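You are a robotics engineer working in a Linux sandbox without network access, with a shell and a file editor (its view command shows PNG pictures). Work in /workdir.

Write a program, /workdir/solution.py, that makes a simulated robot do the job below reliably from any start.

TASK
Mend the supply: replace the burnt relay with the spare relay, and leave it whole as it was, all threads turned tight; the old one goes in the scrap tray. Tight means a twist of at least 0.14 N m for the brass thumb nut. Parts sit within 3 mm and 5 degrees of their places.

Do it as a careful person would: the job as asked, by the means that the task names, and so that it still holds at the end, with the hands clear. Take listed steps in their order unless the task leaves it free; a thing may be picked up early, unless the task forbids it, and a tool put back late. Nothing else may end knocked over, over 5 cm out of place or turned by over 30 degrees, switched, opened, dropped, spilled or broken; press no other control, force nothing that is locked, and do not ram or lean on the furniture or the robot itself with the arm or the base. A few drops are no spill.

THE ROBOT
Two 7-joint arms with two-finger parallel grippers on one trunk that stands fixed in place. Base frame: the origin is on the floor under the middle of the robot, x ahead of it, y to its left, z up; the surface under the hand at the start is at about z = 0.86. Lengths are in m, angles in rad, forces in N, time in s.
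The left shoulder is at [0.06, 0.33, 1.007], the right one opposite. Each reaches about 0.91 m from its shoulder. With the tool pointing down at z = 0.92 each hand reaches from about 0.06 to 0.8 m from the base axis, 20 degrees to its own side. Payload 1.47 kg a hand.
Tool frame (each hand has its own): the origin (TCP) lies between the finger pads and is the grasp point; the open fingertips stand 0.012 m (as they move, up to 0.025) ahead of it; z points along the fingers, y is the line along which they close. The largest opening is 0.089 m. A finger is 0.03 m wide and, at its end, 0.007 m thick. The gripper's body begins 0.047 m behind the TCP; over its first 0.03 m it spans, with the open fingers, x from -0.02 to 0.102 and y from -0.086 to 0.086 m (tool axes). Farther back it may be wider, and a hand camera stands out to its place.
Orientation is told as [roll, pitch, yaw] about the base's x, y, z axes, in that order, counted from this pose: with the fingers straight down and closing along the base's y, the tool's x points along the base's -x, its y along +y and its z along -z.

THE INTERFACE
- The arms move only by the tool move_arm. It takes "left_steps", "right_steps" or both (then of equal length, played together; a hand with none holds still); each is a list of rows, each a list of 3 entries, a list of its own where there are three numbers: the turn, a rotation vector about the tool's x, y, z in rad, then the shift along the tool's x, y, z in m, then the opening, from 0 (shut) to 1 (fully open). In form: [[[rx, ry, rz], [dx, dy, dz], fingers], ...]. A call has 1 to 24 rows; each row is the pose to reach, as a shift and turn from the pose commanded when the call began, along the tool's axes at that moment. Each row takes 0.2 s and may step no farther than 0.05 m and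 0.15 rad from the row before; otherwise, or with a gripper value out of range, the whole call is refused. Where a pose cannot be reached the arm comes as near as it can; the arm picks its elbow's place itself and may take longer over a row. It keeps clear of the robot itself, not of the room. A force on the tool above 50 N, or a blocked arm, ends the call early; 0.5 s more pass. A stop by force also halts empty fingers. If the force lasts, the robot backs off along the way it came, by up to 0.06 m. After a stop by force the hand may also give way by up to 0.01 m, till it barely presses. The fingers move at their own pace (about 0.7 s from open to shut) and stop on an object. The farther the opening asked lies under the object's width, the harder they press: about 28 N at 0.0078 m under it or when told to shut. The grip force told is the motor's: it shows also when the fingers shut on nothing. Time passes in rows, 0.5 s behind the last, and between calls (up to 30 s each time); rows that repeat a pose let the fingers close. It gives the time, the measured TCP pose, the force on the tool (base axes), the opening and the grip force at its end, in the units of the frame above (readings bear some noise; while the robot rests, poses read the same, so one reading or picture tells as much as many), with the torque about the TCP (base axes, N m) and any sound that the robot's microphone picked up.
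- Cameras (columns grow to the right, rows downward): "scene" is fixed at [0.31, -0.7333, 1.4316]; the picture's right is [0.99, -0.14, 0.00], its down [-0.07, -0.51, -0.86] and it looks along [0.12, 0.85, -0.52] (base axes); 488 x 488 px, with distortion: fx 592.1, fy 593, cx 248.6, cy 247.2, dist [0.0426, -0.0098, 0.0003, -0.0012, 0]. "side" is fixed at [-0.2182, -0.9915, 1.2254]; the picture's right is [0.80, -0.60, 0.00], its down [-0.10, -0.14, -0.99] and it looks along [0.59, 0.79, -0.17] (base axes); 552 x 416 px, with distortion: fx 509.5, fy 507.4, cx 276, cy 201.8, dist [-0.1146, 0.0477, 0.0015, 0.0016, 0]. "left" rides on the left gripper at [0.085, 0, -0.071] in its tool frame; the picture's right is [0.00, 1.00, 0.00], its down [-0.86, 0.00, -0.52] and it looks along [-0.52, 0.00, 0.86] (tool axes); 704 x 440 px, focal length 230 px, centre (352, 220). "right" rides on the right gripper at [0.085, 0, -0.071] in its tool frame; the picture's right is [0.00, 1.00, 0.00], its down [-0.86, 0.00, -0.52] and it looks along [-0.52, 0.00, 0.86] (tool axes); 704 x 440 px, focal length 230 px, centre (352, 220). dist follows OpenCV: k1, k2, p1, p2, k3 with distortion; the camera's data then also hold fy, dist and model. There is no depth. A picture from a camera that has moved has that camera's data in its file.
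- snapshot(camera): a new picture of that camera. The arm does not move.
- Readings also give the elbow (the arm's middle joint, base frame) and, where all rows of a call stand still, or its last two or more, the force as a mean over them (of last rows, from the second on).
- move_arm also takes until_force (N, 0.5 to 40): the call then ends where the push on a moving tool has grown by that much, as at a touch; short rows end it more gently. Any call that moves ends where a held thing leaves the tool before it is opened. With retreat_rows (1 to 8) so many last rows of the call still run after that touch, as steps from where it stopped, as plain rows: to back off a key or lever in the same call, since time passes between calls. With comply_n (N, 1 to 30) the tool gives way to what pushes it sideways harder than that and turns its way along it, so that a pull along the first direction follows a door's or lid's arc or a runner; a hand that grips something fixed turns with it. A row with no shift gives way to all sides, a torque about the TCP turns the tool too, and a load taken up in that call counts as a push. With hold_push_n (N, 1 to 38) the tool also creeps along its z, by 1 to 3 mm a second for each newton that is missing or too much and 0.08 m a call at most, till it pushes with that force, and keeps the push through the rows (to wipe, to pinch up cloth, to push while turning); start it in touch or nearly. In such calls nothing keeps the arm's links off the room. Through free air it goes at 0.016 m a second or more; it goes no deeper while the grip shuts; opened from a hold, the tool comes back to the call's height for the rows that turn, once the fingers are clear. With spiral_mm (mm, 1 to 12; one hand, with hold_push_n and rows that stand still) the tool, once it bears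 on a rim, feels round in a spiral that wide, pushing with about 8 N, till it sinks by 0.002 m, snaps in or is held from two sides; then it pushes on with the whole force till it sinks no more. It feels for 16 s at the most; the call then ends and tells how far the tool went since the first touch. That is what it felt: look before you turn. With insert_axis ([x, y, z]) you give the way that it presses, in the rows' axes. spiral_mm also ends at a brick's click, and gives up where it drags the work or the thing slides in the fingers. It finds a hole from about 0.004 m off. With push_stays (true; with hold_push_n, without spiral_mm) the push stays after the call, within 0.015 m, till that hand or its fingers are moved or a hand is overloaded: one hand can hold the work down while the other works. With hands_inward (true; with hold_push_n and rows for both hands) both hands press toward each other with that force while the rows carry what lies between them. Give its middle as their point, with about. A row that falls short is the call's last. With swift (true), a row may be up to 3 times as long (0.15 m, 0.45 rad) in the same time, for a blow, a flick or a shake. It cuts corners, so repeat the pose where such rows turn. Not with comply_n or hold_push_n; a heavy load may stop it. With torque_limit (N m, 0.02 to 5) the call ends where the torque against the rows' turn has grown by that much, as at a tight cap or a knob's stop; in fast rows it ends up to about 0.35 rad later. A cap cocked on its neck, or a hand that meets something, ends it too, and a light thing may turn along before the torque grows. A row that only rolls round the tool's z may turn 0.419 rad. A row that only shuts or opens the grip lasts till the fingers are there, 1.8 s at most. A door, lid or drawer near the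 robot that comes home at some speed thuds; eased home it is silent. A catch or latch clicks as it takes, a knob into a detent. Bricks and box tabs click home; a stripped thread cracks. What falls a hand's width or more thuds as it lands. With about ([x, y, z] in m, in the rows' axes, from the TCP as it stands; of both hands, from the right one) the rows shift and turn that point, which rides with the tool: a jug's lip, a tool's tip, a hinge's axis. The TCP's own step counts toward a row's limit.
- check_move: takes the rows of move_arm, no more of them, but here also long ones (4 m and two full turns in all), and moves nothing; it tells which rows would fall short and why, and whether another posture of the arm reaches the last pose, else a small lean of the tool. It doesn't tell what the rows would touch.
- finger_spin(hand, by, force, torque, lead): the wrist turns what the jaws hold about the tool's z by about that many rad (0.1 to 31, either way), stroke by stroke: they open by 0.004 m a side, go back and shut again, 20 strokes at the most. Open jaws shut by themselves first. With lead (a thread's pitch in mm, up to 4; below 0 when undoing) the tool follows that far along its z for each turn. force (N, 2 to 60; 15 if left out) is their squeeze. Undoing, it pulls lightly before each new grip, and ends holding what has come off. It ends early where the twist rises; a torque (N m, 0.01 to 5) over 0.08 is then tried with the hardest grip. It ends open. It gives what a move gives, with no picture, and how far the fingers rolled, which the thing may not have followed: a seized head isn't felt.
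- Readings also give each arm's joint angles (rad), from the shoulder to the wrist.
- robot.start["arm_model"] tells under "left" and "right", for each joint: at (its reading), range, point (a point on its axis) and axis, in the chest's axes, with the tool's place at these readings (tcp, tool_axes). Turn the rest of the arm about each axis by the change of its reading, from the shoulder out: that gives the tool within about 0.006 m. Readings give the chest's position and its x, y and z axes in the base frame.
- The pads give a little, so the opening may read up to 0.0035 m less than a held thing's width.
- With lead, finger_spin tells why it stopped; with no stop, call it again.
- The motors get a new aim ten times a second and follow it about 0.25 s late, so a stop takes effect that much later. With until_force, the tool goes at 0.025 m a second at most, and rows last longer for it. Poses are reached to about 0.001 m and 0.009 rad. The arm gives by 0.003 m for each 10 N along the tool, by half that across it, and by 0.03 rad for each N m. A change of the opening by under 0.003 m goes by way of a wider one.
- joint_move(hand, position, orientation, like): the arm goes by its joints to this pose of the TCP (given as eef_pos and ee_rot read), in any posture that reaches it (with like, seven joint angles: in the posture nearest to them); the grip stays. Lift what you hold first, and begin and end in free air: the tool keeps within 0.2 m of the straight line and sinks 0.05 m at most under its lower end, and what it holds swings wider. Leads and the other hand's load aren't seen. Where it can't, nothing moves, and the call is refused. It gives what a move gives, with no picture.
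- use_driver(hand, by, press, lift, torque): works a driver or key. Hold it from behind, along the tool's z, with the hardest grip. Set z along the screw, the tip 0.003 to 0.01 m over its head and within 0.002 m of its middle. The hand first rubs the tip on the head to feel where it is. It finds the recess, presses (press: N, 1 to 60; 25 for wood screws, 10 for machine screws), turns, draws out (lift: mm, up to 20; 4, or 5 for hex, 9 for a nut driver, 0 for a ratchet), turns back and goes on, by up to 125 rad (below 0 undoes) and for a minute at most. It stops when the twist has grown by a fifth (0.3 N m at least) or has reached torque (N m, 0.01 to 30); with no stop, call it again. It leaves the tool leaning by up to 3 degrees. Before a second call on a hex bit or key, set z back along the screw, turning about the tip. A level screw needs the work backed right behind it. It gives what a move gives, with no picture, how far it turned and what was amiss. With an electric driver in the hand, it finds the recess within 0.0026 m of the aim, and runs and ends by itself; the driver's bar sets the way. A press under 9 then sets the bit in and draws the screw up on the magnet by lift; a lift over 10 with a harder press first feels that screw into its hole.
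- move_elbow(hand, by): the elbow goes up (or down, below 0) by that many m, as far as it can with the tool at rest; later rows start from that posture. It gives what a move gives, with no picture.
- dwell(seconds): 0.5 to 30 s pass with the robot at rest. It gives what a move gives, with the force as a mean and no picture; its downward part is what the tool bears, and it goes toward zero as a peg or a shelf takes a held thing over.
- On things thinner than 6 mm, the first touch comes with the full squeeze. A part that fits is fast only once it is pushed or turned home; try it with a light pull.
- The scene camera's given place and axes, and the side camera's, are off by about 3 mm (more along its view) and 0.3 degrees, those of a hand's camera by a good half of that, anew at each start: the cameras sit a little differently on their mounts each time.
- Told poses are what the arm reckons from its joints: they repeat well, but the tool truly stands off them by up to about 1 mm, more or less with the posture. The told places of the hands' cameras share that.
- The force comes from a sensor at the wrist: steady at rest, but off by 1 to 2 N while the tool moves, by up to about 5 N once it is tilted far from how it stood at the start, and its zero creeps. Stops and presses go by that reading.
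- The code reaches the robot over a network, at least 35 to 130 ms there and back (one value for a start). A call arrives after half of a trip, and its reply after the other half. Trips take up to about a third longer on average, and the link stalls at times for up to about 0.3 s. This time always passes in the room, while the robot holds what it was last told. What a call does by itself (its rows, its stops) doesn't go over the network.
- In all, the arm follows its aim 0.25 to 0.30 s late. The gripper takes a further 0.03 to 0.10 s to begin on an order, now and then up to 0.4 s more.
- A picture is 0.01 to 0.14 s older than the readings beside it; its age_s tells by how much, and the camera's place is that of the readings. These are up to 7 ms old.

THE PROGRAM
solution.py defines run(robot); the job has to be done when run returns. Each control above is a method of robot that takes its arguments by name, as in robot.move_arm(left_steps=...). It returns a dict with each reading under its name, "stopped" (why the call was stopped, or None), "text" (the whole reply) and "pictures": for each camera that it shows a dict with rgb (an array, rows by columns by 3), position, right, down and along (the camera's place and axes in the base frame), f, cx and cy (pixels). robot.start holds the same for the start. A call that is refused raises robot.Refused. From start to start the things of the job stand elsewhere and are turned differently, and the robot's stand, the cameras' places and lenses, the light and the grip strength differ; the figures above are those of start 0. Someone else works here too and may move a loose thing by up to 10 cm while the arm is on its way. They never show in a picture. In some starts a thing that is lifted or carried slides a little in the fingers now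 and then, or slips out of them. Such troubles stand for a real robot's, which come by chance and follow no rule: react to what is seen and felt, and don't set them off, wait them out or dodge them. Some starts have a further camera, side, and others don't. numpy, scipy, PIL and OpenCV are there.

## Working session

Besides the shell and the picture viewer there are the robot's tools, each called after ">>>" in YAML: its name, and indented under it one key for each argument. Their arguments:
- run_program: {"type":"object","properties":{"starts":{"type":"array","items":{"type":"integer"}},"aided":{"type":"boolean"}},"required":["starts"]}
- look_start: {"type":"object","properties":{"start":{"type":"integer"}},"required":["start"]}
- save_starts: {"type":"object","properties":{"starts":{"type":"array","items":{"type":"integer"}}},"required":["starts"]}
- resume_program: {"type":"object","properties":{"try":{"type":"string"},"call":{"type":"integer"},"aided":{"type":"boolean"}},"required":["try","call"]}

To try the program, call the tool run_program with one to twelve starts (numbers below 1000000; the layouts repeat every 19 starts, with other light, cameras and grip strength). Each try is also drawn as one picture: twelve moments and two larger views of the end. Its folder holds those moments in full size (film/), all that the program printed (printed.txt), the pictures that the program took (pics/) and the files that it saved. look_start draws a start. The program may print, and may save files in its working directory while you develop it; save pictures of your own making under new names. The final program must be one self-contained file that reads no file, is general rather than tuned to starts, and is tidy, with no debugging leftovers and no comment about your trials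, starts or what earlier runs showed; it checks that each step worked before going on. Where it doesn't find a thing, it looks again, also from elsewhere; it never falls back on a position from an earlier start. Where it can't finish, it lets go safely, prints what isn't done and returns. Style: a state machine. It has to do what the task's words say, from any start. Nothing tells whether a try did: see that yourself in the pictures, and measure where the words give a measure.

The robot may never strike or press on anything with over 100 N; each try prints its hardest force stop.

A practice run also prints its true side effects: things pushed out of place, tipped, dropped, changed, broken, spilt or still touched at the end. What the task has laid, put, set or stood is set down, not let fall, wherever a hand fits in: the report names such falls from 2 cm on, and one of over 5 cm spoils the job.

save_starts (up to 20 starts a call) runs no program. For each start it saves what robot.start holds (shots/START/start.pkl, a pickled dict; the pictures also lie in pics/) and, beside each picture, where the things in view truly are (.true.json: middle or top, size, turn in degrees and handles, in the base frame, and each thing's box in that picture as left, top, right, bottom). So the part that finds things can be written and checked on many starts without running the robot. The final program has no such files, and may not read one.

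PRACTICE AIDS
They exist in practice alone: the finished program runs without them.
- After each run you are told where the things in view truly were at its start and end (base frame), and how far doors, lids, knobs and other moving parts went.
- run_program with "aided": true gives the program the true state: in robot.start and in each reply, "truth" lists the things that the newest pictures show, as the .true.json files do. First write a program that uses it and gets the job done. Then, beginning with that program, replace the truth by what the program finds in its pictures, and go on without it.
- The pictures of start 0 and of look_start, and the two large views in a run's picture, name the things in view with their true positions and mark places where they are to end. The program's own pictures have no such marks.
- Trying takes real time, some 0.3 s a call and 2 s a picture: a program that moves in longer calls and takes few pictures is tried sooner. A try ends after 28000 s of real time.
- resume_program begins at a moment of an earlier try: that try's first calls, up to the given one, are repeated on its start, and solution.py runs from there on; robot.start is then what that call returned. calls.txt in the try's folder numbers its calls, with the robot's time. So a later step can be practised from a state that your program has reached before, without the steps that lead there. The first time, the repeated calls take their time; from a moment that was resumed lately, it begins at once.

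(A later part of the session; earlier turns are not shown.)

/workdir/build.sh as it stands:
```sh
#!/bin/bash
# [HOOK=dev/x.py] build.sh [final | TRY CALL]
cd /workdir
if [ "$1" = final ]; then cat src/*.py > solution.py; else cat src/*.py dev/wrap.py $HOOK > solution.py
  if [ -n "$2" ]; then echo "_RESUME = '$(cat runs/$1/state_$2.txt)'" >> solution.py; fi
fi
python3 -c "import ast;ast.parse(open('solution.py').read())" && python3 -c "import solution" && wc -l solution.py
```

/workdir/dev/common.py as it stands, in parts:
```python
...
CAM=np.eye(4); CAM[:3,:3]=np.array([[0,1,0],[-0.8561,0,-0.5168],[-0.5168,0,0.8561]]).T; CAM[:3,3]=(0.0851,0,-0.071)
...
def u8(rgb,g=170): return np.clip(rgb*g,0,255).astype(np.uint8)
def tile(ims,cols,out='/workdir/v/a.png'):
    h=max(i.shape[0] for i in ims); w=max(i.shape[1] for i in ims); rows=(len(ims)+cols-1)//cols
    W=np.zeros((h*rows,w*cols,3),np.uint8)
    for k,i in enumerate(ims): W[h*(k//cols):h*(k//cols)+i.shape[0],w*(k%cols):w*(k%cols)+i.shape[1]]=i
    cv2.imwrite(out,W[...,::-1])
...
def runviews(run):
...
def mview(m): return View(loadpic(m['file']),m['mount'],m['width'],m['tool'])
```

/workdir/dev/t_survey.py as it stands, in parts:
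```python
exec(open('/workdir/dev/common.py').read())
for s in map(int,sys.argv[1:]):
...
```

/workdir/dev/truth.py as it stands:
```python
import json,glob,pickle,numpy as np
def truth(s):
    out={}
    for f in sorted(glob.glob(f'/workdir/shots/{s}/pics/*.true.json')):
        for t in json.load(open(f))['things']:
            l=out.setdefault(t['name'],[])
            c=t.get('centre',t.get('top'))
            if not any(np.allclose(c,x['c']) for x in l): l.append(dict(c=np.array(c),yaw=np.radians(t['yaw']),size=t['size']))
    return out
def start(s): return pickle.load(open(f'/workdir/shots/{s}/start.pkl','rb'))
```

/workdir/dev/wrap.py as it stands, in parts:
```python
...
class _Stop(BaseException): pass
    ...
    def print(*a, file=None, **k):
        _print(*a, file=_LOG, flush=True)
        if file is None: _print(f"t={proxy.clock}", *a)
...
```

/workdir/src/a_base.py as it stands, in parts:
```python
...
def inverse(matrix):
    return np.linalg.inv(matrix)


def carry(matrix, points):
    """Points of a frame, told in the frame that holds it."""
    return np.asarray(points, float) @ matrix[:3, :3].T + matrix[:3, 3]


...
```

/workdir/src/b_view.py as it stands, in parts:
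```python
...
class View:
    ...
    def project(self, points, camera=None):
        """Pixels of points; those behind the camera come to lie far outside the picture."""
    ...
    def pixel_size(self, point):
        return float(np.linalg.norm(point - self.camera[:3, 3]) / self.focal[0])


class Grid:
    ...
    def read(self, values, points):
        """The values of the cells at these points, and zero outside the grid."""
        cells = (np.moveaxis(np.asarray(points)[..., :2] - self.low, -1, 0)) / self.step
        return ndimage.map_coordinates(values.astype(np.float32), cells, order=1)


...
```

```bash
cd /workdir && cat src/h_job.py
```

```text
# -------------------------------------------------------------------- the job

END_TWIST = 2.6             # of the wrist, at either end of a stroke at a nut
NUT_GAP = 0.034             # the opening with which the fingers pass round a nut
THREAD_START = 0.005        # how high a nut sits over its seat before its thread takes
TIGHT = 0.14                # N m
HALF_TURN = level(0, 0, 0, math.pi)


class State(Enum):
    SURVEY = auto()
    RECOVER = auto()
    UNDO_NUT = auto()
    PARK_NUT = auto()
    LIFT_COVER = auto()
    PARK_COVER = auto()
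    FIND_SOCKET = auto()
    PULL_RELAY = auto()
    SCRAP_RELAY = auto()
    TURN_UP = auto()
    PLUG_SPARE = auto()
    FIT_COVER = auto()
    START_NUT = auto()
    TIGHTEN_NUT = auto()
    INSPECT = auto()
    DONE = auto()


class Job(Workbench):
    """The state machine.  Each state is a method that works on one part.

    The next state follows from what is known of the parts, so that the job goes on
    from the right step when one of them has slipped or has been moved.
    """

    MOST_VISITS = 14        # to one state

    def __init__(self, robot):
        super().__init__(robot)
        self.first_views = [arm.view(robot.start["pictures"][arm.name]) for arm in self.arms]
        self.first_views.append(View(robot.start["pictures"]["scene"]))
        self.socket_found = self.inspected = False

    def run(self):
        visits = Counter()
        while True:
            state, part = self.next_state()
            visits[state] += 1
            if state is State.DONE or visits[state] > self.MOST_VISITS:
                break
            try:
                getattr(self, state.name.lower())(part)
            except Setback as setback:
                print(f"{state.name}: {setback}.")
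        self.finish()

    def next_state(self):
        """The state to enter, and the part that it works on."""
        if self.cover_place is None:
            return State.SURVEY, None
        for part in self.parts:
            if part.status is Status.LOST:
                return State.RECOVER, part
        nuts = sorted(self.nuts, key=lambda nut: (
            nut.status is not Status.HELD, self.nearest_arm(self.seat_of(nut)[:2, 3]) is not self.active))
        if self.spare.status is not Status.FITTED:
            return self.opening_state(nuts)
        return self.closing_state(nuts)

    def opening_state(self, nuts):
        for nut in nuts:
            if self.in_the_way(nut):
                return State.PARK_NUT, nut
        for nut in nuts:
            if nut.status is Status.FITTED:
                return State.UNDO_NUT, nut
        if self.closed:
            return State.LIFT_COVER, self.cover
        if self.in_the_way(self.cover):
            return State.PARK_COVER, self.cover
        if not self.socket_found:
            return State.FIND_SOCKET, None
        if self.burnt.status is Status.FITTED:
            return State.PULL_RELAY, self.burnt
        if self.burnt.status is not Status.SCRAPPED:
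            return State.SCRAP_RELAY, self.burnt
        return (State.TURN_UP if self.turner(self.spare) else State.PLUG_SPARE), self.spare

    def closing_state(self, nuts):
        if not self.closed:
            return State.FIT_COVER, self.cover
        for nut in nuts:
            if nut.status is Status.FITTED and not nut.tight:
                return State.TIGHTEN_NUT, nut
        for nut in nuts:
            if nut.status is not Status.FITTED:
                return (State.TURN_UP if self.turner(nut) else State.START_NUT), nut
        if self.burnt.status is not Status.SCRAPPED:
            return State.SCRAP_RELAY, self.burnt
        return (State.DONE if self.inspected else State.INSPECT), None

    def in_the_way(self, part):
        """Whether a part that has been taken off is still to be put aside."""
        if part.status is not Status.LOOSE:
            return part.status is Status.HELD
        points = carry(part.pose, part.kind.shape.edges.point)
        return part.bottom > BENCH + 0.012 or gap_to(self.supply, CASE, points).min() < 0.005

    def turner(self, part):
        """The arm that can turn up a part from where it lies, if there is one."""
        if part.status is not Status.LOOSE or part.quarters == 0 or part.bottom > BENCH + 0.002:
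            return None
        for arm in self.arms:
            grasp, turned = self.tipping(part, arm, part.pose)
            tool = part.pose @ grasp
            if (turned[2, 2] - part.pose[2, 2] > 0.9 and abs(arm.twist(tool)) < 0.45
                    and abs(math.dist(tool[:2, 3], arm.shoulder[:2]) - 0.55) < 0.1
                    and self.clearance(part, tool, part.width(grasp)) > 0.008):
                return arm
        return None

    # The states.

    def survey(self, _):
        views = self.first_views
        self.find_supply(views)
        for part in (self.tray, self.spare):
            self.find_standing(part, views)
        for view in views:
            self.add_to_map(view)
        arm, grasp = self.choose_grasp(self.cover, [self.cover.pose])
        self.look_at_supply(self.engage(arm))
        self.cover_place = self.free_place(self.cover, arm, grasp, arm)

    def recover(self, part):
        """Find a lost part, and see whether it has fallen onto its seat or into the tray."""
        part.pose, part.status, part.just_found = self.locate(part), Status.LOOSE, True

    def undo_nut(self, nut):
        arm = self.round_nut(nut)
        nut.tight = False
        for _ in range(16):
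            slack = arm.push
            self.stroke(arm, nut, -1, 0.0)
            if nut.rise > 0.9 * THREAD_START:
                arm.rise(0.003)
                if slack - arm.push < 2.0:
                    break
                arm.rise(-0.003)
            self.wind_back(arm, -1)
        else:
            raise Setback("the nut does not come off")
        arm.take(nut, level(*arm.tool[:2, 3], nut.pose[2, 3] + THREAD_START + 0.003, yaw_of(arm.tool)))
        arm.rise(0.012, 0.003)

    def park_nut(self, nut):
        arm = self.holder(nut) or self.grip(nut, [nut.pose])
        self.put_aside(arm, self.nearest_arm(self.seat_of(nut)[:2, 3]))

    def lift_cover(self, cover):
        arm = self.grip(cover, [self.cover_place, self.cover_place @ HALF_TURN])
        arm.rise(0.018, 0.003)

    def park_cover(self, cover):
        arm = self.holder(cover) or self.grip(cover, [self.cover_place, self.cover_place @ HALF_TURN])
        self.put_aside(arm, arm)

    def find_socket(self, _):
        """Turn the supply's frame so that x points to the green board, which has the socket."""
        arm = self.engage(self.nearest_arm(self.supply[:2, 3]))
        above = min((self.supply @ level(0, 0, 0.18, side * math.pi / 2) @ DOWN for side in (-1, 1)),
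                    key=lambda tool: tool[0, 0] + 9 * (abs(arm.twist(tool)) > FULL_TWIST))
        arm.travel(arm.within_reach(above @ pose((-0.04, 0, 0))))
        view = self.look_at_supply(arm)
        board = Grid((0.012, -0.03), (0.07, 0.04), 0.003).points.reshape(-1, 2)
        green = []
        for side in (1, -1):
            points = np.column_stack([board * side, np.full(len(board), 0.007)])
            green.append(is_green(sample(view.rgb, view.project(carry(self.supply, points)))).mean())
        if max(green) < 0.05 + 2 * min(green):
            raise Setback("the board with the socket is not to be seen")
        if green[1] > green[0]:
            self.supply = self.supply @ HALF_TURN
            self.nuts[0].seat, self.nuts[1].seat = self.nuts[1].seat, self.nuts[0].seat
        self.place_supply(self.supply)
        self.socket_found = True

    def pull_relay(self, relay):
        arm = self.grip(relay, self.places_in_tray(relay))
        arm.rise(0.03, 0.002, comply_n=2.0)

    def scrap_relay(self, relay):
        arm, place = self.fetch(relay, self.places_in_tray(relay))
        if arm:
            arm.hover(place @ arm.grasp)
            before = self.tray.pose
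            self.look_at(self.tray, arm)
            self.land(arm, shifted(place, *(self.tray.pose - before)[:2, 3]))
            self.check_tray(arm)

    def turn_up(self, part):
        """Give a part that is tipped over a quarter turn toward standing upright."""
        arm = self.engage(self.turner(part))
        grasp, turned = self.tipping(part, arm, part.pose)
        arm.set_fingers(part.width(grasp) + FINGER_ROOM)
        arm.hover(part.pose @ grasp)
        self.close_on(arm, part, grasp)
        arm.rise(0.035)
        arm.move(shifted(turned @ arm.grasp, z=0.035))
        self.land(arm, turned)
        part.status = Status.LOST

    def plug_spare(self, spare):
        arm, goal = self.fetch(spare, [self.seat_of(spare), self.seat_of(spare) @ HALF_TURN])
        if not arm:
            return
        way_round = inverse(self.seat_of(spare)) @ goal
        self.over_case(arm, goal @ arm.grasp)
        self.look_at_load(arm, self.look_at_supply(arm))
        seated = self.seat_of(spare) @ way_round @ arm.grasp
        arm.move(at_height(seated, HOVER + 0.01))
        self.descend(arm, shifted(seated, z=0.016))
        arm.ease_to(shifted(seated, z=0.010))
        slack = arm.push
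        arm.feel_down(0.014)
        reply = arm.play([np.eye(4)] * 12, hold_push_n=28.0, comply_n=2.0)
        arm.ease_off(slack)
        if "snap" not in reply["text"] and arm.tool[2, 3] - seated[2, 3] > 0.002:
            arm.rise(0.02, 0.002, comply_n=2.0)
            raise Setback("the spare relay did not go into its socket")
        self.let_go(arm, Status.FITTED)
        self.over_case(arm, arm.tool)
        self.height_over_seat(spare, self.look_at_supply(arm))

    def fit_cover(self, cover):
        arm, goal = self.fetch(cover, [self.seat_of(cover), self.seat_of(cover) @ HALF_TURN])
        if not arm:
            return
        way_round = inverse(self.seat_of(cover)) @ goal
        above = at_height(goal @ arm.grasp, HOVER + 0.035)
        beside = min((above @ pose((0, side * 0.17, 0)) for side in (-1, 1)),
                     key=lambda tool: tool[0, 3] + 9 * (abs(arm.twist(tool)) > FULL_TWIST))
        arm.travel(arm.within_reach(beside))
        self.look_at_supply(arm)
        arm.hover(self.seat_of(cover) @ way_round @ arm.grasp)
        self.look_at_load(arm, arm.look())
        seated = self.seat_of(cover) @ way_round @ arm.grasp
        self.descend(arm, shifted(seated, z=0.022))
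        arm.ease_to(shifted(seated, z=0.016))
        arm.feel_down(0.02)
        if arm.tool[2, 3] - seated[2, 3] > 0.002:
            arm.play([np.eye(4)] * 2, hold_push_n=5.0, spiral_mm=3.0)
        if arm.tool[2, 3] - seated[2, 3] > 0.002:
            arm.rise(0.018, 0.003)
            raise Setback("the cover did not go over the studs")
        self.let_go(arm, Status.FITTED)
        self.look_at_supply(arm)

    def start_nut(self, nut):
        arm = self.nearest_arm(self.seat_of(nut)[:2, 3])
        over = self.over_stud(arm, nut)
        goals = [levelled(over, self.seat_of(nut)[2, 3]) @ level(0, 0, 0, turn)
                 for turn in np.arange(16) * math.pi / 8]
        arm, _ = self.fetch(nut, goals)
        if not arm:
            return
        arm.hover(self.over_stud(arm, nut))
        self.look_at_load(arm, self.look_at_supply(arm))
        seated = level(*self.seat_of(nut)[:3, 3], yaw_of(arm.held)) @ arm.grasp
        self.descend(arm, shifted(seated, z=0.018))
        arm.ease_to(shifted(seated, z=0.0125))
        arm.feel_down(0.015)
        if arm.tool[2, 3] - seated[2, 3] > THREAD_START + 0.0025:
            arm.play([np.eye(4)] * 2, hold_push_n=4.0, spiral_mm=3.0)
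        if abs(arm.tool[2, 3] - seated[2, 3] - THREAD_START) > 0.0025:
            arm.rise(0.015, 0.003)
            raise Setback("the nut did not go onto its stud")
        arm.unload(Status.FITTED)
        nut.pose, nut.rise = self.seat_of(nut), THREAD_START
        self.stroke(arm, nut, 1, 0.0)
        arm.set_fingers(NUT_GAP)

    def tighten_nut(self, nut):
        arm = self.round_nut(nut)
        stops = 0
        for _ in range(11):
            self.wind_back(arm, 1)
            stopped = self.stroke(arm, nut, 1, 2 * NUT_RADIUS - 0.0035, torque_limit=0.08)
            stops = stops + 1 if stopped else 0
            if stops == 2:
                break
        self.wind_back(arm, 0)
        arm.call("finger_spin", hand=arm.name, by=4.0, lead=1000 * PITCH, torque=0.24)
        borne = self.twist_borne(arm)
        arm.hover(self.over_stud(arm, nut))
        nut.rise = self.height_over_seat(nut, self.look_at_supply(arm))
        if borne < TIGHT + 0.01:
            raise Setback(f"the nut bears only {borne:.2f} N m")
        print(f"A nut is on its seat and bears a twist of {borne:.2f} N m.")
        nut.tight = True

    def inspect(self, _):
        self.inspected = True

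    def finish(self):
        for arm in self.arms:
            arm.park()
        print("finished", [(part.name, part.status.name) for part in self.parts], self.inspected)

    # What the states have in common.

    def over_stud(self, arm, nut):
        """The hand's pose above a nut's seat, with the camera over the cover to see its slots."""
        seat = self.seat_of(nut)
        outward = seat[:2, 3] - self.supply[:2, 3]
        tool = level(*seat[:2, 3], HOVER, math.atan2(outward[1], outward[0])) @ DOWN
        return arm.with_twist(tool[:3, 3], np.clip(arm.twist(tool), -END_TWIST, END_TWIST))

    def round_nut(self, nut):
        """Bring the open fingers round a nut that is on its stud."""
        arm = self.engage(self.nearest_arm(nut.pose[:2, 3]))
        if arm.strain(self.over_stud(arm, nut)) == math.inf:
            raise Setback("a nut is out of reach")
        arm.set_fingers(NUT_GAP)
        arm.travel(self.over_stud(arm, nut))
        self.look_at_supply(arm)
        grip = (nut.pose @ nut.UPRIGHT_GRASPS[0])[2, 3] + np.clip(nut.rise, 0.0005, THREAD_START)
        target = at_height(self.over_stud(arm, nut), grip)
        self.descend(arm, shifted(target, z=0.005))
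        arm.ease_to(target)
        return arm

    def stroke(self, arm, nut, way, opening, **options):
        """Turn a nut as far as the wrist goes: clockwise if way is 1, back if it is -1."""
        arm.set_fingers(opening)
        if not -0.005 < arm.width - 2 * NUT_RADIUS < 0.002:
            arm.set_fingers(NUT_GAP)
            nut.status = Status.LOST
            raise Setback("the fingers did not close on the nut")
        before = arm.twist(arm.tool)
        angle = before + way * END_TWIST
        stopped = arm.roll(angle, PITCH * angle / (2 * math.pi), **options)["stopped"]
        nut.rise += PITCH * (arm.twist(arm.tool) - before) / (2 * math.pi)
        return stopped

    def wind_back(self, arm, way):
        arm.set_fingers(NUT_GAP)
        arm.roll(arm.twist(arm.tool) - way * END_TWIST)

    def twist_borne(self, arm):
        """Turn on a nut in small steps, and read the twist that it bears at rest."""
        arm.rest()
        zero, borne = arm.twisting, 0.0
        arm.set_fingers(0.0)
        for _ in range(20):
            arm.roll(0.02)
            arm.rest()
            borne = max(borne, arm.twisting - zero)
            if borne > TIGHT + 0.05:
                break
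        arm.set_fingers(NUT_GAP)
        return borne

    def height_over_seat(self, part, view):
        fit = part.kind.near(view, part.pose, 0.0, 0.0, (0.0005, 0.0005, 0.01, 1e-6, 1e-6, 0.02))
        return fit.pose[2, 3] - part.pose[2, 3] if fit else math.inf

    def places_in_tray(self, part):
        lies = [part.kind.shape.lie(part.quarters, k * math.pi / 2) for k in range(4)]
        return [level(*self.tray.pose[:2, 3], BENCH + TRAY_FLOOR, k * math.pi / 4) @ lie
                for k in range(8) for lie in lies]

    def check_tray(self, arm):
        """See whether something lies in the tray; if not, the burnt relay is lost."""
        view = arm.look()
        floor = Grid((-0.045, -0.032), (0.046, 0.033), 0.002).points.reshape(-1, 2)
        pixels = view.project(carry(self.tray.pose, np.column_stack([floor, np.full(len(floor), 0.02)])))
        filled = view.sees(pixels) & ~is_red(sample(view.rgb, pixels))
        self.burnt.status = Status.SCRAPPED if filled.sum() > 60 else Status.LOST
        if self.burnt.status is Status.LOST:
            raise Setback("the burnt relay is not in the tray")


def run(robot):
    Job(robot).run()
```

```bash
cd /workdir && cat dev/wrap.py dev/common.py dev/h_data.py dev/lg.sh; ls dev runs
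```

```text
# ===== development wrapper (not part of the final program) =====
import sys as _sys, json as _json, traceback as _tb, time as _time, pickle as _pickle
_LOG = None
def _log(*a):
    print(*a, file=_LOG, flush=True)
def _sh(T): return f"[{T[0,3]:.4f} {T[1,3]:.4f} {T[2,3]:.4f} yaw {math.degrees(yaw_of(T)):.2f} tilt {math.degrees(tilt_of(T)):.2f}]"
class _Proxy:
    def __init__(s, robot):
        s.r = robot; s.start = robot.start; s.Refused = robot.Refused; s.truth = {}; s.n = 0; s.pics = 0; s.clock = 0; s.job = None; s.part = None; s.after = None
        s.note(robot.start)
    def note(s, r):
        seen = {}
        for t in r.get('truth') or []:
            seen.setdefault(t['name'], []).append(t)
        for name, ts in seen.items():
            if name in ('scrap', 'supply leaflet', 'black tool tray'): continue
            now = [(t['centre'], t['yaw'], t['tilt']) for t in ts]
            s.truth[name] = now
    def __getattr__(s, name):
        f = getattr(s.r, name)
        def call(**k):
            try: r = f(**k)
            except s.Refused as e:
                _log('   REFUSED', name, e); raise
            s.n += 1; s.clock = r.get('clock', s.clock); s.note(r)
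            h = k.get('hand') or ('left' if 'left_steps' in k or k.get('camera') == 'left' else 'right')
            opt = {a: b for a, b in k.items() if a not in ('left_steps', 'right_steps', 'hand', 'like', 'position', 'orientation')}
            if name == 'move_arm':
                last = k[h + '_steps'][-1]; opt['n'] = len(k[h + '_steps']); opt['rz'] = round(last[0][2], 3); opt['d'] = [round(1000 * x, 1) for x in last[1]]; opt['o'] = round(last[2] * 88.8, 1)
            if name == 'snapshot':
                s.pics += 1
                _log(f"  {s.n} t={s.clock} SNAP#{s.pics} {k['camera']} truth", {a[:11]: b for a, b in s.truth.items() if any(t['name'] == a for t in r.get('truth') or [])})
            elif name != 'dwell':
                _log(f"  {s.n} t={r['clock']} {name[:5]} {h[0]} {opt} p={r[h+'_eef_pos']} r={r[h+'_ee_rot']} F={r[h+'_ft_force']} M={r[h+'_moment']} w={r[h+'_gripper_width']} g={r[h+'_gripper_force']}" + (f" el={r['left_elbow'][1]}" if h == 'left' else ''))
            for ln in ([] if name == 'snapshot' else r['text'].split('\n')):
                if ln.strip() and not any(ln.startswith(x) for x in ('clock', 'left_', 'right_', 'chest', 'left joints', 'right joints', 'stops so far')): _log('      >', ln[:260])
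            return s.after(name, k, r) if s.after else r
        return call
def _trace(cls, name, fmt):
    f = getattr(cls, name)
    def g(*a, **k):
        r = f(*a, **k); _log('    ' + fmt(r, *a, **k)); return r
    setattr(cls, name, g)
_KN = {id(v): k for k, v in list(globals().items()) if isinstance(v, Kind)}
_run = run
_RESUME = None
class _Pk(_pickle.Pickler):
    def persistent_id(s, o):
        if isinstance(o, Kind): return 'g:' + _KN[id(o)]
        if isinstance(o, _Proxy): return 'robot'
        if isinstance(o, View): return 'none'
        if isinstance(o, type) and globals().get(o.__name__) is o and o.__module__ == Job.__module__: return 'g:' + o.__name__
        if isinstance(o, Status): return 's:' + o.name
def _load(blob, proxy):
    import io, base64, zlib
    class U(_pickle.Unpickler):
        def persistent_load(s, i): return proxy if i == 'robot' else None if i == 'none' else Status[i[2:]] if i[0] == 's' else globals()[i[2:]]
    return U(io.BytesIO(zlib.decompress(base64.b64decode(blob)))).load()
def _dump(job, proxy):
    import io, base64, zlib
    f = io.BytesIO(); d = dict(job.__dict__)
    for a in job.arms:
        for k in ('pictures', 'arm_model', 'truth'): a.readings.pop(k, None)
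    _Pk(f).dump((d, None, proxy.n, proxy.truth))
    open(f'state_{proxy.n}.txt', 'wb').write(base64.b64encode(zlib.compress(f.getvalue())))
class _Stop(BaseException): pass
_HOOKS = []
def run(robot):
    global _LOG, print
    _LOG = open('log.txt', 'w'); proxy = _Proxy(robot); meta = open('views.jsonl', 'w')
    _print = print
    def print(*a, file=None, **k):
        _print(*a, file=_LOG, flush=True)
        if file is None: _print(f"t={proxy.clock}", *a)
    _near = Kind.near; depth = [0]
    def near(self, view, where, *a, **k):
        fit = _near(self, view, where, *a, **k)
        if not depth[0]: _log('    near', _KN[id(self)], 'from', _sh(where), '->', f"{_sh(fit.pose)} s={fit.support:.2f} n={fit.seen:.0f} d={1000*fit.doubt:.2f}" if fit else 'NONE')
        return fit
    Kind.near = near
    _any = Kind.anywhere
    def anywhere(self, view, *a):
        depth[0] += 1
        try: return _any(self, view, *a)
        finally: depth[0] -= 1
    Kind.anywhere = anywhere
    _look = Arm.look
    def look(self):
        v = _look(self)
        meta.write(_json.dumps(dict(pic=proxy.pics, call=proxy.n, hand=self.name, width=self.width, tool=self.tool.tolist(), mount=None if self.mount is None else self.mount.tolist(), load=self.load and self.load.name, grasp=None if self.grasp is None else self.grasp.tolist(), truth=proxy.truth, state=proxy.state, part=proxy.part and proxy.part.name, supply=None if proxy.job.supply is None else proxy.job.supply.tolist())) + '\n'); meta.flush()
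        return v
    Arm.look = look
    _trace(Workbench, 'search', lambda r, s, name, *a, **k: f"search {name} -> {_sh(r)}")
    _trace(Workbench, 'locate', lambda r, s, part, *a, **k: f"locate {part.name} -> {_sh(r)} centre {np.round(carry(r, part.kind.shape.centre), 4)} axis {np.round(r[:3, 2], 2)}")
    _trace(Workbench, 'free_place', lambda r, s, part, *a: f"free_place {part.name} -> {_sh(r)}")
    _trace(Workbench, 'choose_grasp', lambda r, s, part, *a: f"grasp {part.name} {r[0].name} {_sh(r[1])} clear {1000 * s.clearance(part, part.pose @ r[1], part.width(r[1])):.1f}")
    _trace(Workbench, 'look_at_load', lambda r, s, arm, *a: f"load in tool {_sh(inverse(arm.grasp))}")
    _trace(Workbench, 'calibrate', lambda r, s, arm: f"mount {arm.name} {np.round(arm.mount[:3,3]*1000,2)} {np.round(turn_of(arm.mount)*1000,1)}")
    for hook in _HOOKS: hook(proxy)
    for st in State:
        if hasattr(Job, st.name.lower()):
            def mk(f, st):
                def g(self, part):
                    proxy.state = st.name; proxy.job = self; proxy.part = part; _log(f"=== {st.name} {part and part.name} t={proxy.clock} call {proxy.n}"); _dump(self, proxy); return f(self, part)
                return g
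            setattr(Job, st.name.lower(), mk(getattr(Job, st.name.lower()), st))
    if hasattr(Job, 'height_over_seat'): _trace(Job, 'height_over_seat', lambda r, s, part, *a: f"height {part.name} {1000 * r:.2f}")
    try:
        if _RESUME:
            d, name, proxy.n, proxy.truth = _load(_RESUME, proxy); job = Job.__new__(Job); job.__dict__.update(d); proxy.clock = robot.start.get('clock', 0)
            job.run()
        else: _run(proxy)
    except _Stop: pass
    except Exception:
        _log(_tb.format_exc()); _print(_tb.format_exc()[-150:])
    _log('END', proxy.clock, proxy.truth)
    if proxy.job is not None: cv2.imwrite('map.png', (np.clip(proxy.job.map.votes, 0, 5) * 50).astype(np.uint8)[::-1, ::-1])
import glob,json,pickle,sys,os,time
for _f in sorted(glob.glob('/workdir/src/[a-d]_*.py')): exec(compile(open(_f).read(),_f,'exec'))
sys.path.insert(0,'/workdir/dev')
from truth import truth,start
CAM=np.eye(4); CAM[:3,:3]=np.array([[0,1,0],[-0.8561,0,-0.5168],[-0.5168,0,0.8561]]).T; CAM[:3,3]=(0.0851,0,-0.071)
def loadpic(f):
    d=json.load(open(f.replace('.png','.json')))
    p={k:(np.array(v) if isinstance(v,list) else v) for k,v in d.items()}
    p['rgb']=cv2.imread(f)[...,::-1].copy(); return p
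def mkview(p,opening=None,mount=None):
    if opening is None: return View(p)
    v=View(p); return View(p,mount,opening,v.told@inverse(CAM))
def fview(f,opening=0.0888,mount=None):
    if not f.startswith('/'): f='/workdir/runs/'+f
    return mkview(loadpic(f),opening if ('left' in f or 'right' in f) else None,mount)
def sviews(s):
    st=start(s); return {k:mkview(p,0.0888 if k in HANDS else None) for k,p in st['pictures'].items()}
def u8(rgb,g=170): return np.clip(rgb*g,0,255).astype(np.uint8)
def tile(ims,cols,out='/workdir/v/a.png'):
    h=max(i.shape[0] for i in ims); w=max(i.shape[1] for i in ims); rows=(len(ims)+cols-1)//cols
    W=np.zeros((h*rows,w*cols,3),np.uint8)
    for k,i in enumerate(ims): W[h*(k//cols):h*(k//cols)+i.shape[0],w*(k%cols):w*(k%cols)+i.shape[1]]=i
    cv2.imwrite(out,W[...,::-1])
def draw(v,shape,where,scale=3,margin=25,g=0.7):
    pts,pix,nor,ton,w=shape.outline(v,where)
    allp=v.project(carry(where,shape.edges.point)); H,W=v.clear.shape
    l,t=np.clip(allp.min(0)-margin,0,[W-10,H-10]).astype(int); r,b=np.clip(allp.max(0)+margin,[l+10,t+10],[W,H]).astype(int)
    im=cv2.resize(u8(np.maximum(v.rgb[t:b,l:r],0)**g),None,fx=scale,fy=scale,interpolation=cv2.INTER_CUBIC)
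    _,found,_,_,trust,off=shape.match(v,where,2.5)
    for p,f,tr,o in zip(pix,found,trust,off):
        q=((p-(l,t)+0.5)*scale-0.5); cv2.circle(im,tuple(np.round(q*8).astype(int)),9,(0,255,0) if tr>0.5 and abs(o)<1 else (255,0,0),-1,cv2.LINE_AA,3)
    return im
def show(T): return f"{T[0,3]:.4f} {T[1,3]:.4f} {T[2,3]:.4f} yaw {np.degrees(yaw_of(T)):.2f} tilt {np.degrees(tilt_of(T)):.2f}"
def runviews(run):
    out=[]; d='/workdir/runs/'+run
    fs=sorted([f for f in glob.glob(d+'/pics/*.png') if '/000_' not in f],key=lambda f:int(os.path.basename(f).split('_')[0]))
    for ln in open(d+'/views.jsonl'):
        m=json.loads(ln)
        if m['pic']>len(fs): break
        f=fs[m['pic']-1]
        m['file']=f
        for k in ('tool','mount','grasp','supply'): m[k]=None if m.get(k) is None else np.array(m[k])
        out.append(m)
    return out
def mview(m): return View(loadpic(m['file']),m['mount'],m['width'],m['tool'])

def _hook(proxy):
    rng = np.random.default_rng(int(abs(proxy.start['left_eef_pos'][1]) * 1e4) + 1)
    def drop(job, arm, tag):
        part = arm.unload(Status.LOST); arm.set_fingers(arm.width + 0.008); arm.rest()
        proxy.state = 'DROP ' + tag; _log('### DROP', tag, _sh(part.pose))
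        job.scene(); posts = job.lookouts(part.pose)
        for _ in range(3): next(posts)
        name = [n for n in proxy.truth if part.name.split()[0] in n and 'case' not in n][0]
        c = min(proxy.truth[name], key=lambda t: math.dist(t[0], part.centre))
        _log('### LIES', tag, c); print('LIES', tag, c)
        proxy.state = 'CLOSE ' + tag
        try: job.looks_round(job.engage(job.nearest_arm(c[0])), c[0], (-1.3, 1.3, 2.8), [HOVER + 0.02] * 3)
        except Setback as e: print(e)
        part.pose = level(*c[0][:2], BENCH); part.status = Status.LOOSE
    def go(job, until):
        for _ in range(14):
            state, part = job.next_state()
            if state is until: return
            try: getattr(job, state.name.lower())(part)
            except Setback as e:
                print(state.name, e)
                if 'slipped' in str(e): raise _Stop
        raise _Stop
    def off(r): return rng.uniform(-r, r, 2)
    def run(job):
        go(job, State.LIFT_COVER)
        for k, nut in enumerate(job.nuts):
            arm = job.grip(nut, [nut.pose])
            if k == 0:
                arm.hover(shifted(arm.with_twist(job.seat_of(job.nuts[1])[:3, 3], arm.twist(arm.tool)), *off(0.006)))
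            else:
                arm.hover(shifted(arm.tool, 0.02, 0.0)); arm.move(arm.tool @ pose(turn=(0, rng.uniform(0.4, 0.8) * -np.sign(arm.tool[0, 0]), 0)))
            drop(job, arm, f'nut{k}')
        go(job, State.SCRAP_RELAY)
        arm = job.holder(job.burnt); arm.withdraw(); arm.move(shifted(arm.tool, *off(0.025))); drop(job, arm, 'burnt')
        arm = job.grip(job.spare, [job.seat_of(job.spare)]); arm.withdraw()
        if rng.random() < 0.6: arm.hover(shifted(arm.with_twist(job.seat_of(job.spare)[:3, 3], arm.twist(arm.tool)), *off(0.03)))
        else: arm.move(arm.tool @ pose(turn=(0, 0.3 * -np.sign(arm.tool[0, 0]), 0)))
        drop(job, arm, 'spare')
        arm = job.grip(job.cover, [job.seat_of(job.cover)]); start = arm.tool; goal = job.seat_of(job.cover) @ arm.grasp
        if abs(arm.twist(goal)) > FULL_TWIST: goal = goal @ HALF_TURN
        u = rng.uniform(0.55, 1.0)
        arm.hover(arm.with_twist(start[:3, 3] + u * (goal[:3, 3] - start[:3, 3]), arm.twist(start) + u * (arm.twist(goal) - arm.twist(start))))
        drop(job, arm, 'cover')
    Job.run = run
_HOOKS.append(_hook)
#!/bin/bash
# lg.sh run from to
sed -n "$2,$3p" /workdir/runs/$1/log.txt | sed -e 's/stopped in row \([0-9]*\) ([a-z]* hand): the force on the tool changed.*/touch row \1/' -e "s/'bench suppl': [^)]*)[^)]*)\], //" -e "s/ M=\[[-0-9.]*, [-0-9.]*, / Mz=[/" -e "s/'//g" -e 's/ el=.*//' | cut -c1-${4:-230}
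dev:
common.py
e1.py
e10.py
e11.py
e2.py
e3.py
e4.py
e5.py
e6.py
e7.py
e8.py
e9.py
h_data.py
lg.sh
m0.npy
mont.py
ortho.py
plib.py
rect.py
t_plan.py
t_survey.py
truth.py
wrap.py

runs:
002_start0
003_start0
004_start0
005_start0
006_start0
007_start0
008_start0
009_start0
010_start0
011_start0
012_start0
012_start8
013_start0
013_start1
014_start0
014_start12
015_start0
015_start12
016_start12
017_start12
018_start0
018_start12
018_start3
018_start7
019_start1
019_start10
019_start11
019_start13
019_start14
019_start15
019_start2
019_start4
019_start5
019_start6
019_start8
019_start9
020_start0
020_start1
020_start10
020_start12
020_start13
020_start16
020_start2
020_start5
020_start6
020_start7
020_start8
020_start9
```

```bash
cd /workdir && ./build.sh
```

```text
1864 solution.py
```

>>> run_program:
  starts: [5,12]
  aided: true

```text
start 5: the program ran to its end; ended at 222 s after 130 calls; force stops 0; side effects: none; picture: runs/021_start5/film.png
truly, at the start (base frame, m): bench supply case middle [0.542, -0.014, 0.898], turned -27.0 degrees; supply cover middle [0.545, -0.007, 0.935], turned -27.0 degrees; spare relay middle [0.525, -0.222, 0.881], turned -124.0 degrees; brass thumb nut middle [0.469, 0.032, 0.933], turned -27.0 degrees; brass thumb nut middle [0.622, -0.046, 0.933], turned -27.0 degrees; burnt relay middle [0.577, -0.023, 0.894], turned -27.0 degrees; scrap top [0.499, 0.23, 0.864], turned -90.0 degrees; scrap tray middle [0.499, 0.23, 0.875], turned -90.0 degrees
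truly, at the end (base frame, m): bench supply case middle [0.541, -0.014, 0.898], turned -27.0 degrees; supply cover middle [0.545, -0.007, 0.935], turned -27.0 degrees; spare relay middle [0.525, -0.222, 0.881], turned -124.0 degrees; brass thumb nut middle [0.423, -0.126, 0.866], turned 88.0 degrees; brass thumb nut middle [0.502, -0.142, 0.866], turned -160.0 degrees; burnt relay middle [0.577, -0.024, 0.894], turned -27.0 degrees; scrap top [0.499, 0.23, 0.864], turned -90.0 degrees; supply leaflet middle [0.826, 0.067, 0.993], turned -78.0 degrees; scrap tray middle [0.499, 0.23, 0.875], turned -90.0 degrees
t=219.2 PARK_NUT: the nut is not where it was.
ws[-4:]), key=lambda p: math.dist(p, part.centre))[:3]:
                       ^^^^^^^^^^^^^^^
AttributeError: 'Kind' object has no attribute 'spots'

start 12: the program ran to its end; ended at 408 s after 246 calls; force stops 0; side effects: none; picture: runs/021_start12/film.png
truly, at the start (base frame, m): bench supply case middle [0.645, 0.107, 0.898], turned -105.0 degrees; supply cover middle [0.653, 0.105, 0.935], turned -105.0 degrees; spare relay middle [0.628, -0.198, 0.881], turned -42.0 degrees; brass thumb nut middle [0.675, 0.188, 0.933], turned -105.0 degrees; brass thumb nut middle [0.631, 0.022, 0.933], turned -105.0 degrees; scrap top [0.549, 0.33, 0.864], turned -90.0 degrees; scrap tray middle [0.549, 0.33, 0.875], turned -90.0 degrees
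truly, at the end (base frame, m): bench supply case middle [0.645, 0.107, 0.898], turned -105.0 degrees; supply cover middle [0.533, -0.112, 0.871], turned -133.0 degrees; spare relay middle [0.5, -0.009, 0.881], turned 8.0 degrees; brass thumb nut middle [0.502, 0.162, 0.866], turned 37.0 degrees; brass thumb nut middle [0.471, 0.051, 0.866], turned 142.0 degrees; burnt relay middle [0.548, 0.332, 0.885], turned -135.0 degrees; scrap top [0.549, 0.33, 0.864], turned -90.0 degrees; scrap tray middle [0.549, 0.33, 0.875], turned -90.0 degrees
t=389.3 PLUG_SPARE: the spare relay is not where it was.
ws[-4:]), key=lambda p: math.dist(p, part.centre))[:3]:
                       ^^^^^^^^^^^^^^^
AttributeError: 'Kind' object has no attribute 'spots'
```

```bash
cd /workdir && tail -22 runs/021_start5/log.txt | cut -c1-260; echo; grep -n "near THE_SPARE\|=== PLUG\|free_place spare" runs/021_start12/log.txt | cut -c1-200; cat runs/021_start5/printed.txt | head; ls runs/021_start5/pics | tail -5
```

```text
    else: _run(proxy)
          ~~~~^^^^^^^
  File "solution.py", line 1745, in run
    Job(robot).run()
    ~~~~~~~~~~~~~~^^
  File "solution.py", line 1412, in run
    getattr(self, state.name.lower())(part)
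    ~~~~~~~~~~~~~~~~~~~~~~~~~~~~~~~~~^^^^^^
  File "solution.py", line 1851, in g
    proxy.state = st.name; proxy.job = self; proxy.part = part; _log(f"=== {st.name} {part and part.name} t={proxy.clock} call {proxy.n}"); _dump(self, proxy); return f(self, part)
                                                                                                                                                                       ~^^^^^^^^^^^^
  File "solution.py", line 1497, in recover
    part.pose, part.status, part.just_found = self.locate(part), Status.LOOSE, True
                                              ~~~~~~~~~~~^^^^^^
  File "solution.py", line 1789, in g
    r = f(*a, **k); _log('    ' + fmt(r, *a, **k)); return r
  File "solution.py", line 1113, in locate
    for spot in sorted(part.kind.spots(views[-4:]), key=lambda p: math.dist(p, part.centre))[:3]:
                       ^^^^^^^^^^^^^^^
AttributeError: 'Kind' object has no attribute 'spots'

END 221.6 {'bench supply case': [([0.541, -0.014, 0.898], -27.0, 0)], 'supply cover': [([0.545, -0.007, 0.935], -27.0, 0)], 'spare relay': [([0.525, -0.222, 0.881], -124.0, 0)], 'brass thumb nut': [([0.423, -0.126, 0.866], 88.0, 0), ([0.502, -0.142, 0.866], -1

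202:=== PLUG_SPARE spare relay t=304.3 call 179
224:    near THE_SPARE from [0.6247 -0.1957 0.8600 yaw -40.27 tilt 0.00] -> [0.6284 -0.1999 0.8600 yaw -42.67 tilt 0.00] s=0.75 n=56 d=0.28
228:    near THE_SPARE from [0.6284 -0.1999 0.8600 yaw -42.67 tilt 0.00] -> [0.6285 -0.1995 0.8600 yaw -41.21 tilt 0.00] s=0.79 n=56 d=0.26
235:    free_place spare relay -> [0.4380 -0.0300 0.8600 yaw 1.40 tilt 0.00]
245:    near THE_SPARE from [0.4375 -0.0290 0.8600 yaw 1.40 tilt 0.00] -> [0.4368 -0.0305 0.8600 yaw 1.42 tilt 0.00] s=0.95 n=56 d=0.22
246:=== PLUG_SPARE spare relay t=367.3 call 222
257:    near THE_SPARE from [0.4368 -0.0305 0.8600 yaw 1.42 tilt 0.00] -> [0.4377 -0.0289 0.8600 yaw 1.34 tilt 0.00] s=1.00 n=56 d=0.21
260:    near THE_SPARE from [0.4377 -0.0289 0.8600 yaw 1.34 tilt 0.00] -> NONE
t=219.2 PARK_NUT: the nut is not where it was.
ws[-4:]), key=lambda p: math.dist(p, part.centre))[:3]:
                       ^^^^^^^^^^^^^^^
AttributeError: 'Kind' object has no attribute 'spots'

155_right.png
156_scene.json
156_scene.png
159_right.json
159_right.png
```

```bash
cd /workdir && grep -n "near A_NUT" -B6 runs/021_start5/log.txt | tail -32 | cut -c1-260; dev/lg.sh 021_start12 246 264 250; ls runs/021_start5/pics runs/021_start12/pics | tail -50 | tr '\n' ' '
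```

```text
69-  63 t=112.0 move_ r {'until_force': 5.0, 'n': 18, 'rz': 0.002, 'd': [0.2, 0.4, 89.0], 'o': 0.0} p=[0.4219, -0.1254, 0.8962] r=[0.004, 0.0, -0.27] F=[0.4, -0.2, 0.7] M=[0.03, 0.05, 0.0] w=0.0212 g=28.1
70-  64 t=114.2 move_ r {'until_force': 3.0, 'n': 10, 'rz': 0.0, 'd': [0.0, -0.1, 14.0], 'o': 0.0} p=[0.4222, -0.1253, 0.8878] r=[0.004, 0.0, -0.27] F=[0.1, -0.3, 0.5] M=[0.05, 0.0, 0.01] w=0.0212 g=27.6
71-      > stopped in row 8 (right hand): the force on the tool changed by as much as was asked; the commanded pose now lies on the row's line, as far along as the tool got
72-  65 t=115.1 move_ r {'n': 1, 'rz': 0.0, 'd': [0.0, 0.0, 0.0], 'o': 35.2} p=[0.4222, -0.1253, 0.8878] r=[0.004, 0.0, -0.27] F=[-0.4, -0.3, 0.4] M=[0.04, -0.06, 0.02] w=0.0356 g=0.1
73-  66 t=116.5 move_ r {'n': 4, 'rz': 0.0, 'd': [0.0, 0.4, -97.2], 'o': 35.2} p=[0.4219, -0.1256, 0.9848] r=[0.004, 0.0, -0.27] F=[0.3, -0.3, 0.3] M=[0.04, 0.05, 0.0] w=0.0356 g=0.1
74-  68 t=117.6 SNAP#7 right truth {'bench suppl': [([0.541, -0.014, 0.898], -27.0, 0)], 'supply cove': [([0.545, -0.007, 0.935], -27.0, 0)], 'spare relay': [([0.525, -0.222, 0.881], -124.0, 0)], 'brass thumb': [([0.423, -0.126, 0.866], 88.0, 0), ([0.622, -0.0
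75:    near A_NUT from [0.4222 -0.1252 0.8600 yaw -15.60 tilt 0.00] -> [0.4237 -0.1271 0.8600 yaw -15.60 tilt 0.00] s=0.65 n=48 d=0.27
--
131-  121 t=213.5 move_ r {'until_force': 5.0, 'n': 18, 'rz': -0.001, 'd': [-0.3, 0.5, 87.9], 'o': 0.0} p=[0.5021, -0.1415, 0.8967] r=[0.0, -0.002, -0.382] F=[0.3, 0.1, -0.1] M=[-0.01, 0.05, 0.0] w=0.0216 g=27.8
132-  122 t=215.8 move_ r {'until_force': 3.0, 'n': 10, 'rz': -0.0, 'd': [0.0, -0.0, 14.0], 'o': 0.0} p=[0.5024, -0.1414, 0.8895] r=[-0.005, 0.002, -0.382] F=[0.2, -0.3, 0.6] M=[0.04, 0.04, 0.0] w=0.0216 g=28.2
133-      > stopped in row 8 (right hand): the force on the tool changed by as much as was asked; the commanded pose now lies on the row's line, as far along as the tool got
134-  123 t=216.7 move_ r {'n': 1, 'rz': 0.0, 'd': [0.0, 0.0, 0.0], 'o': 35.6} p=[0.5023, -0.1414, 0.8895] r=[-0.005, 0.002, -0.382] F=[0.3, -0.4, 0.1] M=[0.06, 0.05, 0.0] w=0.0356 g=0.1
135-  124 t=218.1 move_ r {'n': 4, 'rz': -0.0, 'd': [0.2, -0.5, -95.5], 'o': 35.6} p=[0.5023, -0.1418, 0.9857] r=[-0.004, 0.0, -0.382] F=[0.6, -0.1, 0.2] M=[0.03, 0.09, -0.01] w=0.0356 g=0.1
136-  126 t=219.2 SNAP#9 right truth {'bench suppl': [([0.541, -0.014, 0.898], -27.0, 0)], 'supply cove': [([0.545, -0.007, 0.935], -27.0, 0)], 'spare relay': [([0.525, -0.222, 0.881], -124.0, 0)], 'brass thumb': [([0.423, -0.126, 0.866], 88.0, 0), ([0.502, -0
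137:    near A_NUT from [0.5023 -0.1414 0.8600 yaw -21.96 tilt 0.00] -> NONE
=== PLUG_SPARE spare relay t=367.3 call 222
    grasp spare relay left [0.0000 0.0000 0.0470 yaw -0.00 tilt 0.00] clear 75.2
  223 t=370.1 joint r {} p=[0.4251, -0.1331, 1.0803] r=[0.002, 0.002, -1.789] F=[0.1, 0.2, 0.2] Mz=[0.0] w=0.042 g=0.1
  224 t=372.8 joint r {} p=[0.4126, -0.2365, 1.1755] r=[-0.003, 0.003, 2.63] F=[0.4, 0.1, 0.1] Mz=[0.0] w=0.042 g=0.0
  225 t=375.6 joint r {} p=[0.3998, -0.3397, 1.2699] r=[0.002, -0.005, 0.709] F=[0.3, 0.3, 0.4] Mz=[0.01] w=0.042 g=0.0
  226 t=376.4 move_ l {n: 1, rz: 0.0, d: [0.0, 0.0, 0.0], o: np.float64(42.0)} p=[0.4, 0.3395, 1.2703] r=[0.002, 0.002, -0.714] F=[0.3, 0.0, 0.3] Mz=[0.0] w=0.042 g=0.0
  227 t=378.6 joint l {} p=[0.4096, 0.2463, 1.1995] r=[0.002, 0.002, -2.168] F=[0.3, 0.1, 0.3] Mz=[0.0] w=0.042 g=0.1
  228 t=380.7 joint l {} p=[0.4187, 0.1545, 1.1276] r=[-0.004, 0.002, 2.709] F=[0.3, 0.5, 0.5] Mz=[0.0] w=0.042 g=0.0
  229 t=382.9 joint l {} p=[0.4278, 0.0616, 1.0567] r=[0.002, 0.002, 1.346] F=[0.5, -0.3, 0.2] Mz=[0.0] w=0.042 g=0.0
  230 t=385.1 joint l {} p=[0.4366, -0.0307, 0.9854] r=[-0.002, -0.004, 0.021] F=[0.5, 0.0, 0.5] Mz=[0.0] w=0.042 g=0.0
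  232 t=386.1 SNAP#24 left truth {spare relay: [([0.437, -0.029, 0.881], 1.0, 0)], brass thumb: [([0.502, 0.162, 0.866], 37.0, 0), ([0.471, 0.051, 0.866], 142.0, 0)], scrap tray: [([0.549, 0.33, 0.875], -90.0, 0)], burnt relay: [([0.548, 0.332, 0.885
    near THE_SPARE from [0.4368 -0.0305 0.8600 yaw 1.42 tilt 0.00] -> [0.4377 -0.0289 0.8600 yaw 1.34 tilt 0.00] s=1.00 n=56 d=0.21
  233 t=388.2 move_ l {until_force: 6.0, n: 6, rz: -0.0, d: [-1.1, 1.5, 28.6], o: np.float64(42.0)} p=[0.4382, -0.0292, 0.9564] r=[-0.002, 0.007, 0.023] F=[0.9, 0.0, 0.8] Mz=[-0.01] w=0.042 g=0.1
  235 t=389.3 SNAP#25 left truth {spare relay: [([0.5, -0.009, 0.881], 8.0, 0)], brass thumb: [([0.502, 0.162, 0.866], 37.0, 0), ([0.471, 0.051, 0.866], 142.0, 0)], scrap tray: [([0.549, 0.33, 0.875], -90.0, 0)], burnt relay: [([0.548, 0.332, 0.885],
    near THE_SPARE from [0.4377 -0.0289 0.8600 yaw 1.34 tilt 0.00] -> NONE
PLUG_SPARE: the spare relay is not where it was.
=== RECOVER spare relay t=389.3 call 235
  236 t=389.3 SNAP#26 scene truth {spare relay: [([0.5, -0.009, 0.881], 8.0, 0)], brass thumb: [([0.502, 0.162, 0.866], 37.0, 0), ([0.471, 0.051, 0.866], 142.0, 0)], scrap tray: [([0.549, 0.33, 0.875], -90.0, 0)], burnt relay: [([0.548, 0.332, 0.885]
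  237 t=390.5 move_ l {n: 1, rz: -0.0, d: [0.1, -0.0, -28.5], o: np.float64(42.0)} p=[0.4381, -0.0291, 0.9844] r=[-0.001, 0.005, 0.023] F=[0.4, 0.8, 0.0] Mz=[-0.01] w=0.042 g=0.0
231_right.json 231_right.png 234_right.json 234_right.png 239_right.json 239_right.png 244_right.json 244_right.png 260_right.json 260_right.png 271_left.json 271_left.png 274_left.json 274_left.png 275_scene.json 275_scene.png 285_right.json 285_right.png  runs/021_start5/pics: 000_left.json 000_left.png 000_right.json 000_right.png 000_scene.json 000_scene.png 000_side.json 000_side.png 009_right.json 009_right.png 013_right.json 013_right.png 017_right.json 017_right.png 020_right.json 020_right.png 023_right.json 023_right.png 028_right.json 028_right.png 086_right.json 086_right.png 092_right.json 092_right.png 155_right.json 155_right.png 156_scene.json 156_scene.png 159_right.json 159_right.png 
```

```bash
cd /workdir && cat > dev/nutset.py <<'EOF'
exec(open('/workdir/dev/common.py').read())
def cases(name, runs=None, maxd=0.3):
    """(run, m, centre, yaw, tilt) for every hand picture with the thing fully in sight and not held"""
    out=[]
    for d in sorted(glob.glob('/workdir/runs/*')):
        run=os.path.basename(d)
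        if run<'018' or (runs and not any(run.startswith(r) for r in runs)) or not os.path.exists(d+'/views.jsonl'): continue
        for m in runviews(run):
            if m['mount'] is None: continue
            cam=(m['tool']@CAM)
            for c,yaw,tilt in m['truth'].get(name,[]):
                l=carry(inverse(cam),c)
                if l[2]<0.03 or np.linalg.norm(l)>maxd: continue
                u,v=l[:2]/l[2]*230+(352,220)
                if 20<u<684 and 20<v<370: out.append((run,m,np.array(c),yaw,tilt))
    return out
def crop(v,c,r=0.022,size=130,g=0.8):
    p=v.project(np.array(c)); s=r/v.pixel_size(np.array(c))
    M=np.array([[size/2/s,0,size/2-p[0]*size/2/s],[0,size/2/s,size/2-p[1]*size/2/s]])
    return cv2.warpAffine(u8(np.maximum(v.rgb,0)**g),M,(size,size),flags=cv2.INTER_CUBIC)
def label(im,t):
    im=im.copy(); cv2.putText(im,t,(2,11),0,0.36,(255,0,0),1,cv2.LINE_AA); return im
EOF
cat > /tmp/a.py <<'EOF'
exec(open('/workdir/dev/nutset.py').read())
cs=cases('brass thumb nut',['021'],0.22)
ims=[label(crop(mview(m),c,size=220),f"{run[-2:]} {m['pic']} {m['state']}") for run,m,c,y,t in cs if c[2]<0.9][:15]
tile(ims,5); print(len(cs))
EOF
python3 /tmp/a.py
```

```text
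14
```

View /workdir/v/a.png

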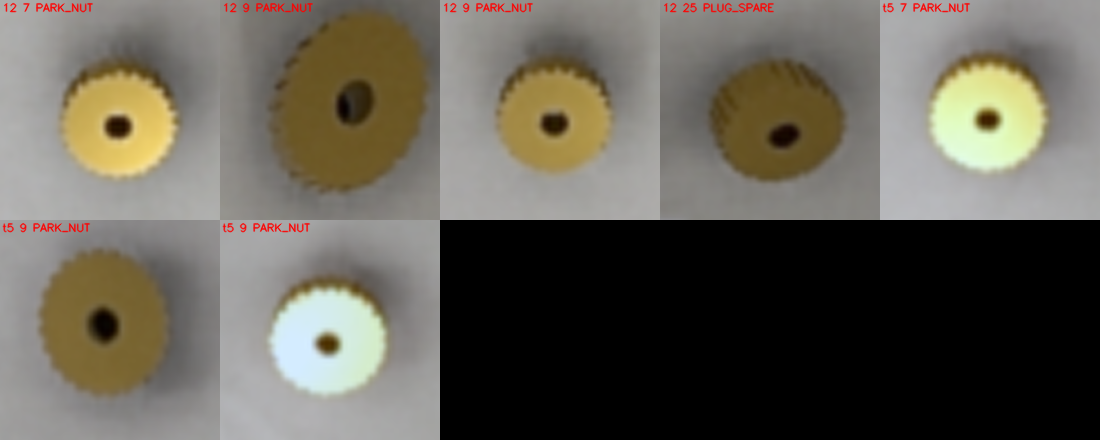

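```bash
cd /workdir && grep -i -H "slip\|slid" runs/*/printed.txt | cut -c1-170 | head -40; echo; grep -H -i "left the\|leaves\|slipped\|lost" runs/0{18,19,20}*/log.txt | grep ">" | cut -c1-220 | head -30
```

```text
runs/018_start3/printed.txt:t=377.8 PLUG_SPARE: the spare relay slipped out of the fingers.
runs/019_start11/printed.txt:t=212.2 PARK_NUT: the nut slipped out of the fingers.
runs/019_start14/printed.txt:t=106.7 PARK_NUT: the nut slipped out of the fingers.
runs/019_start15/printed.txt:t=601.2 START_NUT: the nut slipped out of the fingers.
runs/019_start4/printed.txt:t=114.4 PARK_NUT: the nut slipped out of the fingers.
runs/019_start4/printed.txt:t=389.5 PARK_NUT: the nut slipped out of the fingers.

runs/019_start11/log.txt:      > stopped (right hand): the held thing left the tool; the commanded pose is now the measured one
runs/019_start14/log.txt:      > stopped (right hand): the held thing left the tool; the commanded pose is now the measured one
runs/019_start15/log.txt:      > stopped (right hand): the held thing left the tool; the commanded pose is now the measured one
runs/019_start4/log.txt:      > stopped (right hand): the held thing left the tool; the commanded pose is now the measured one
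runs/019_start4/log.txt:      > stopped in row 17 (right hand): the held thing left the tool; the commanded pose is now the measured one
```

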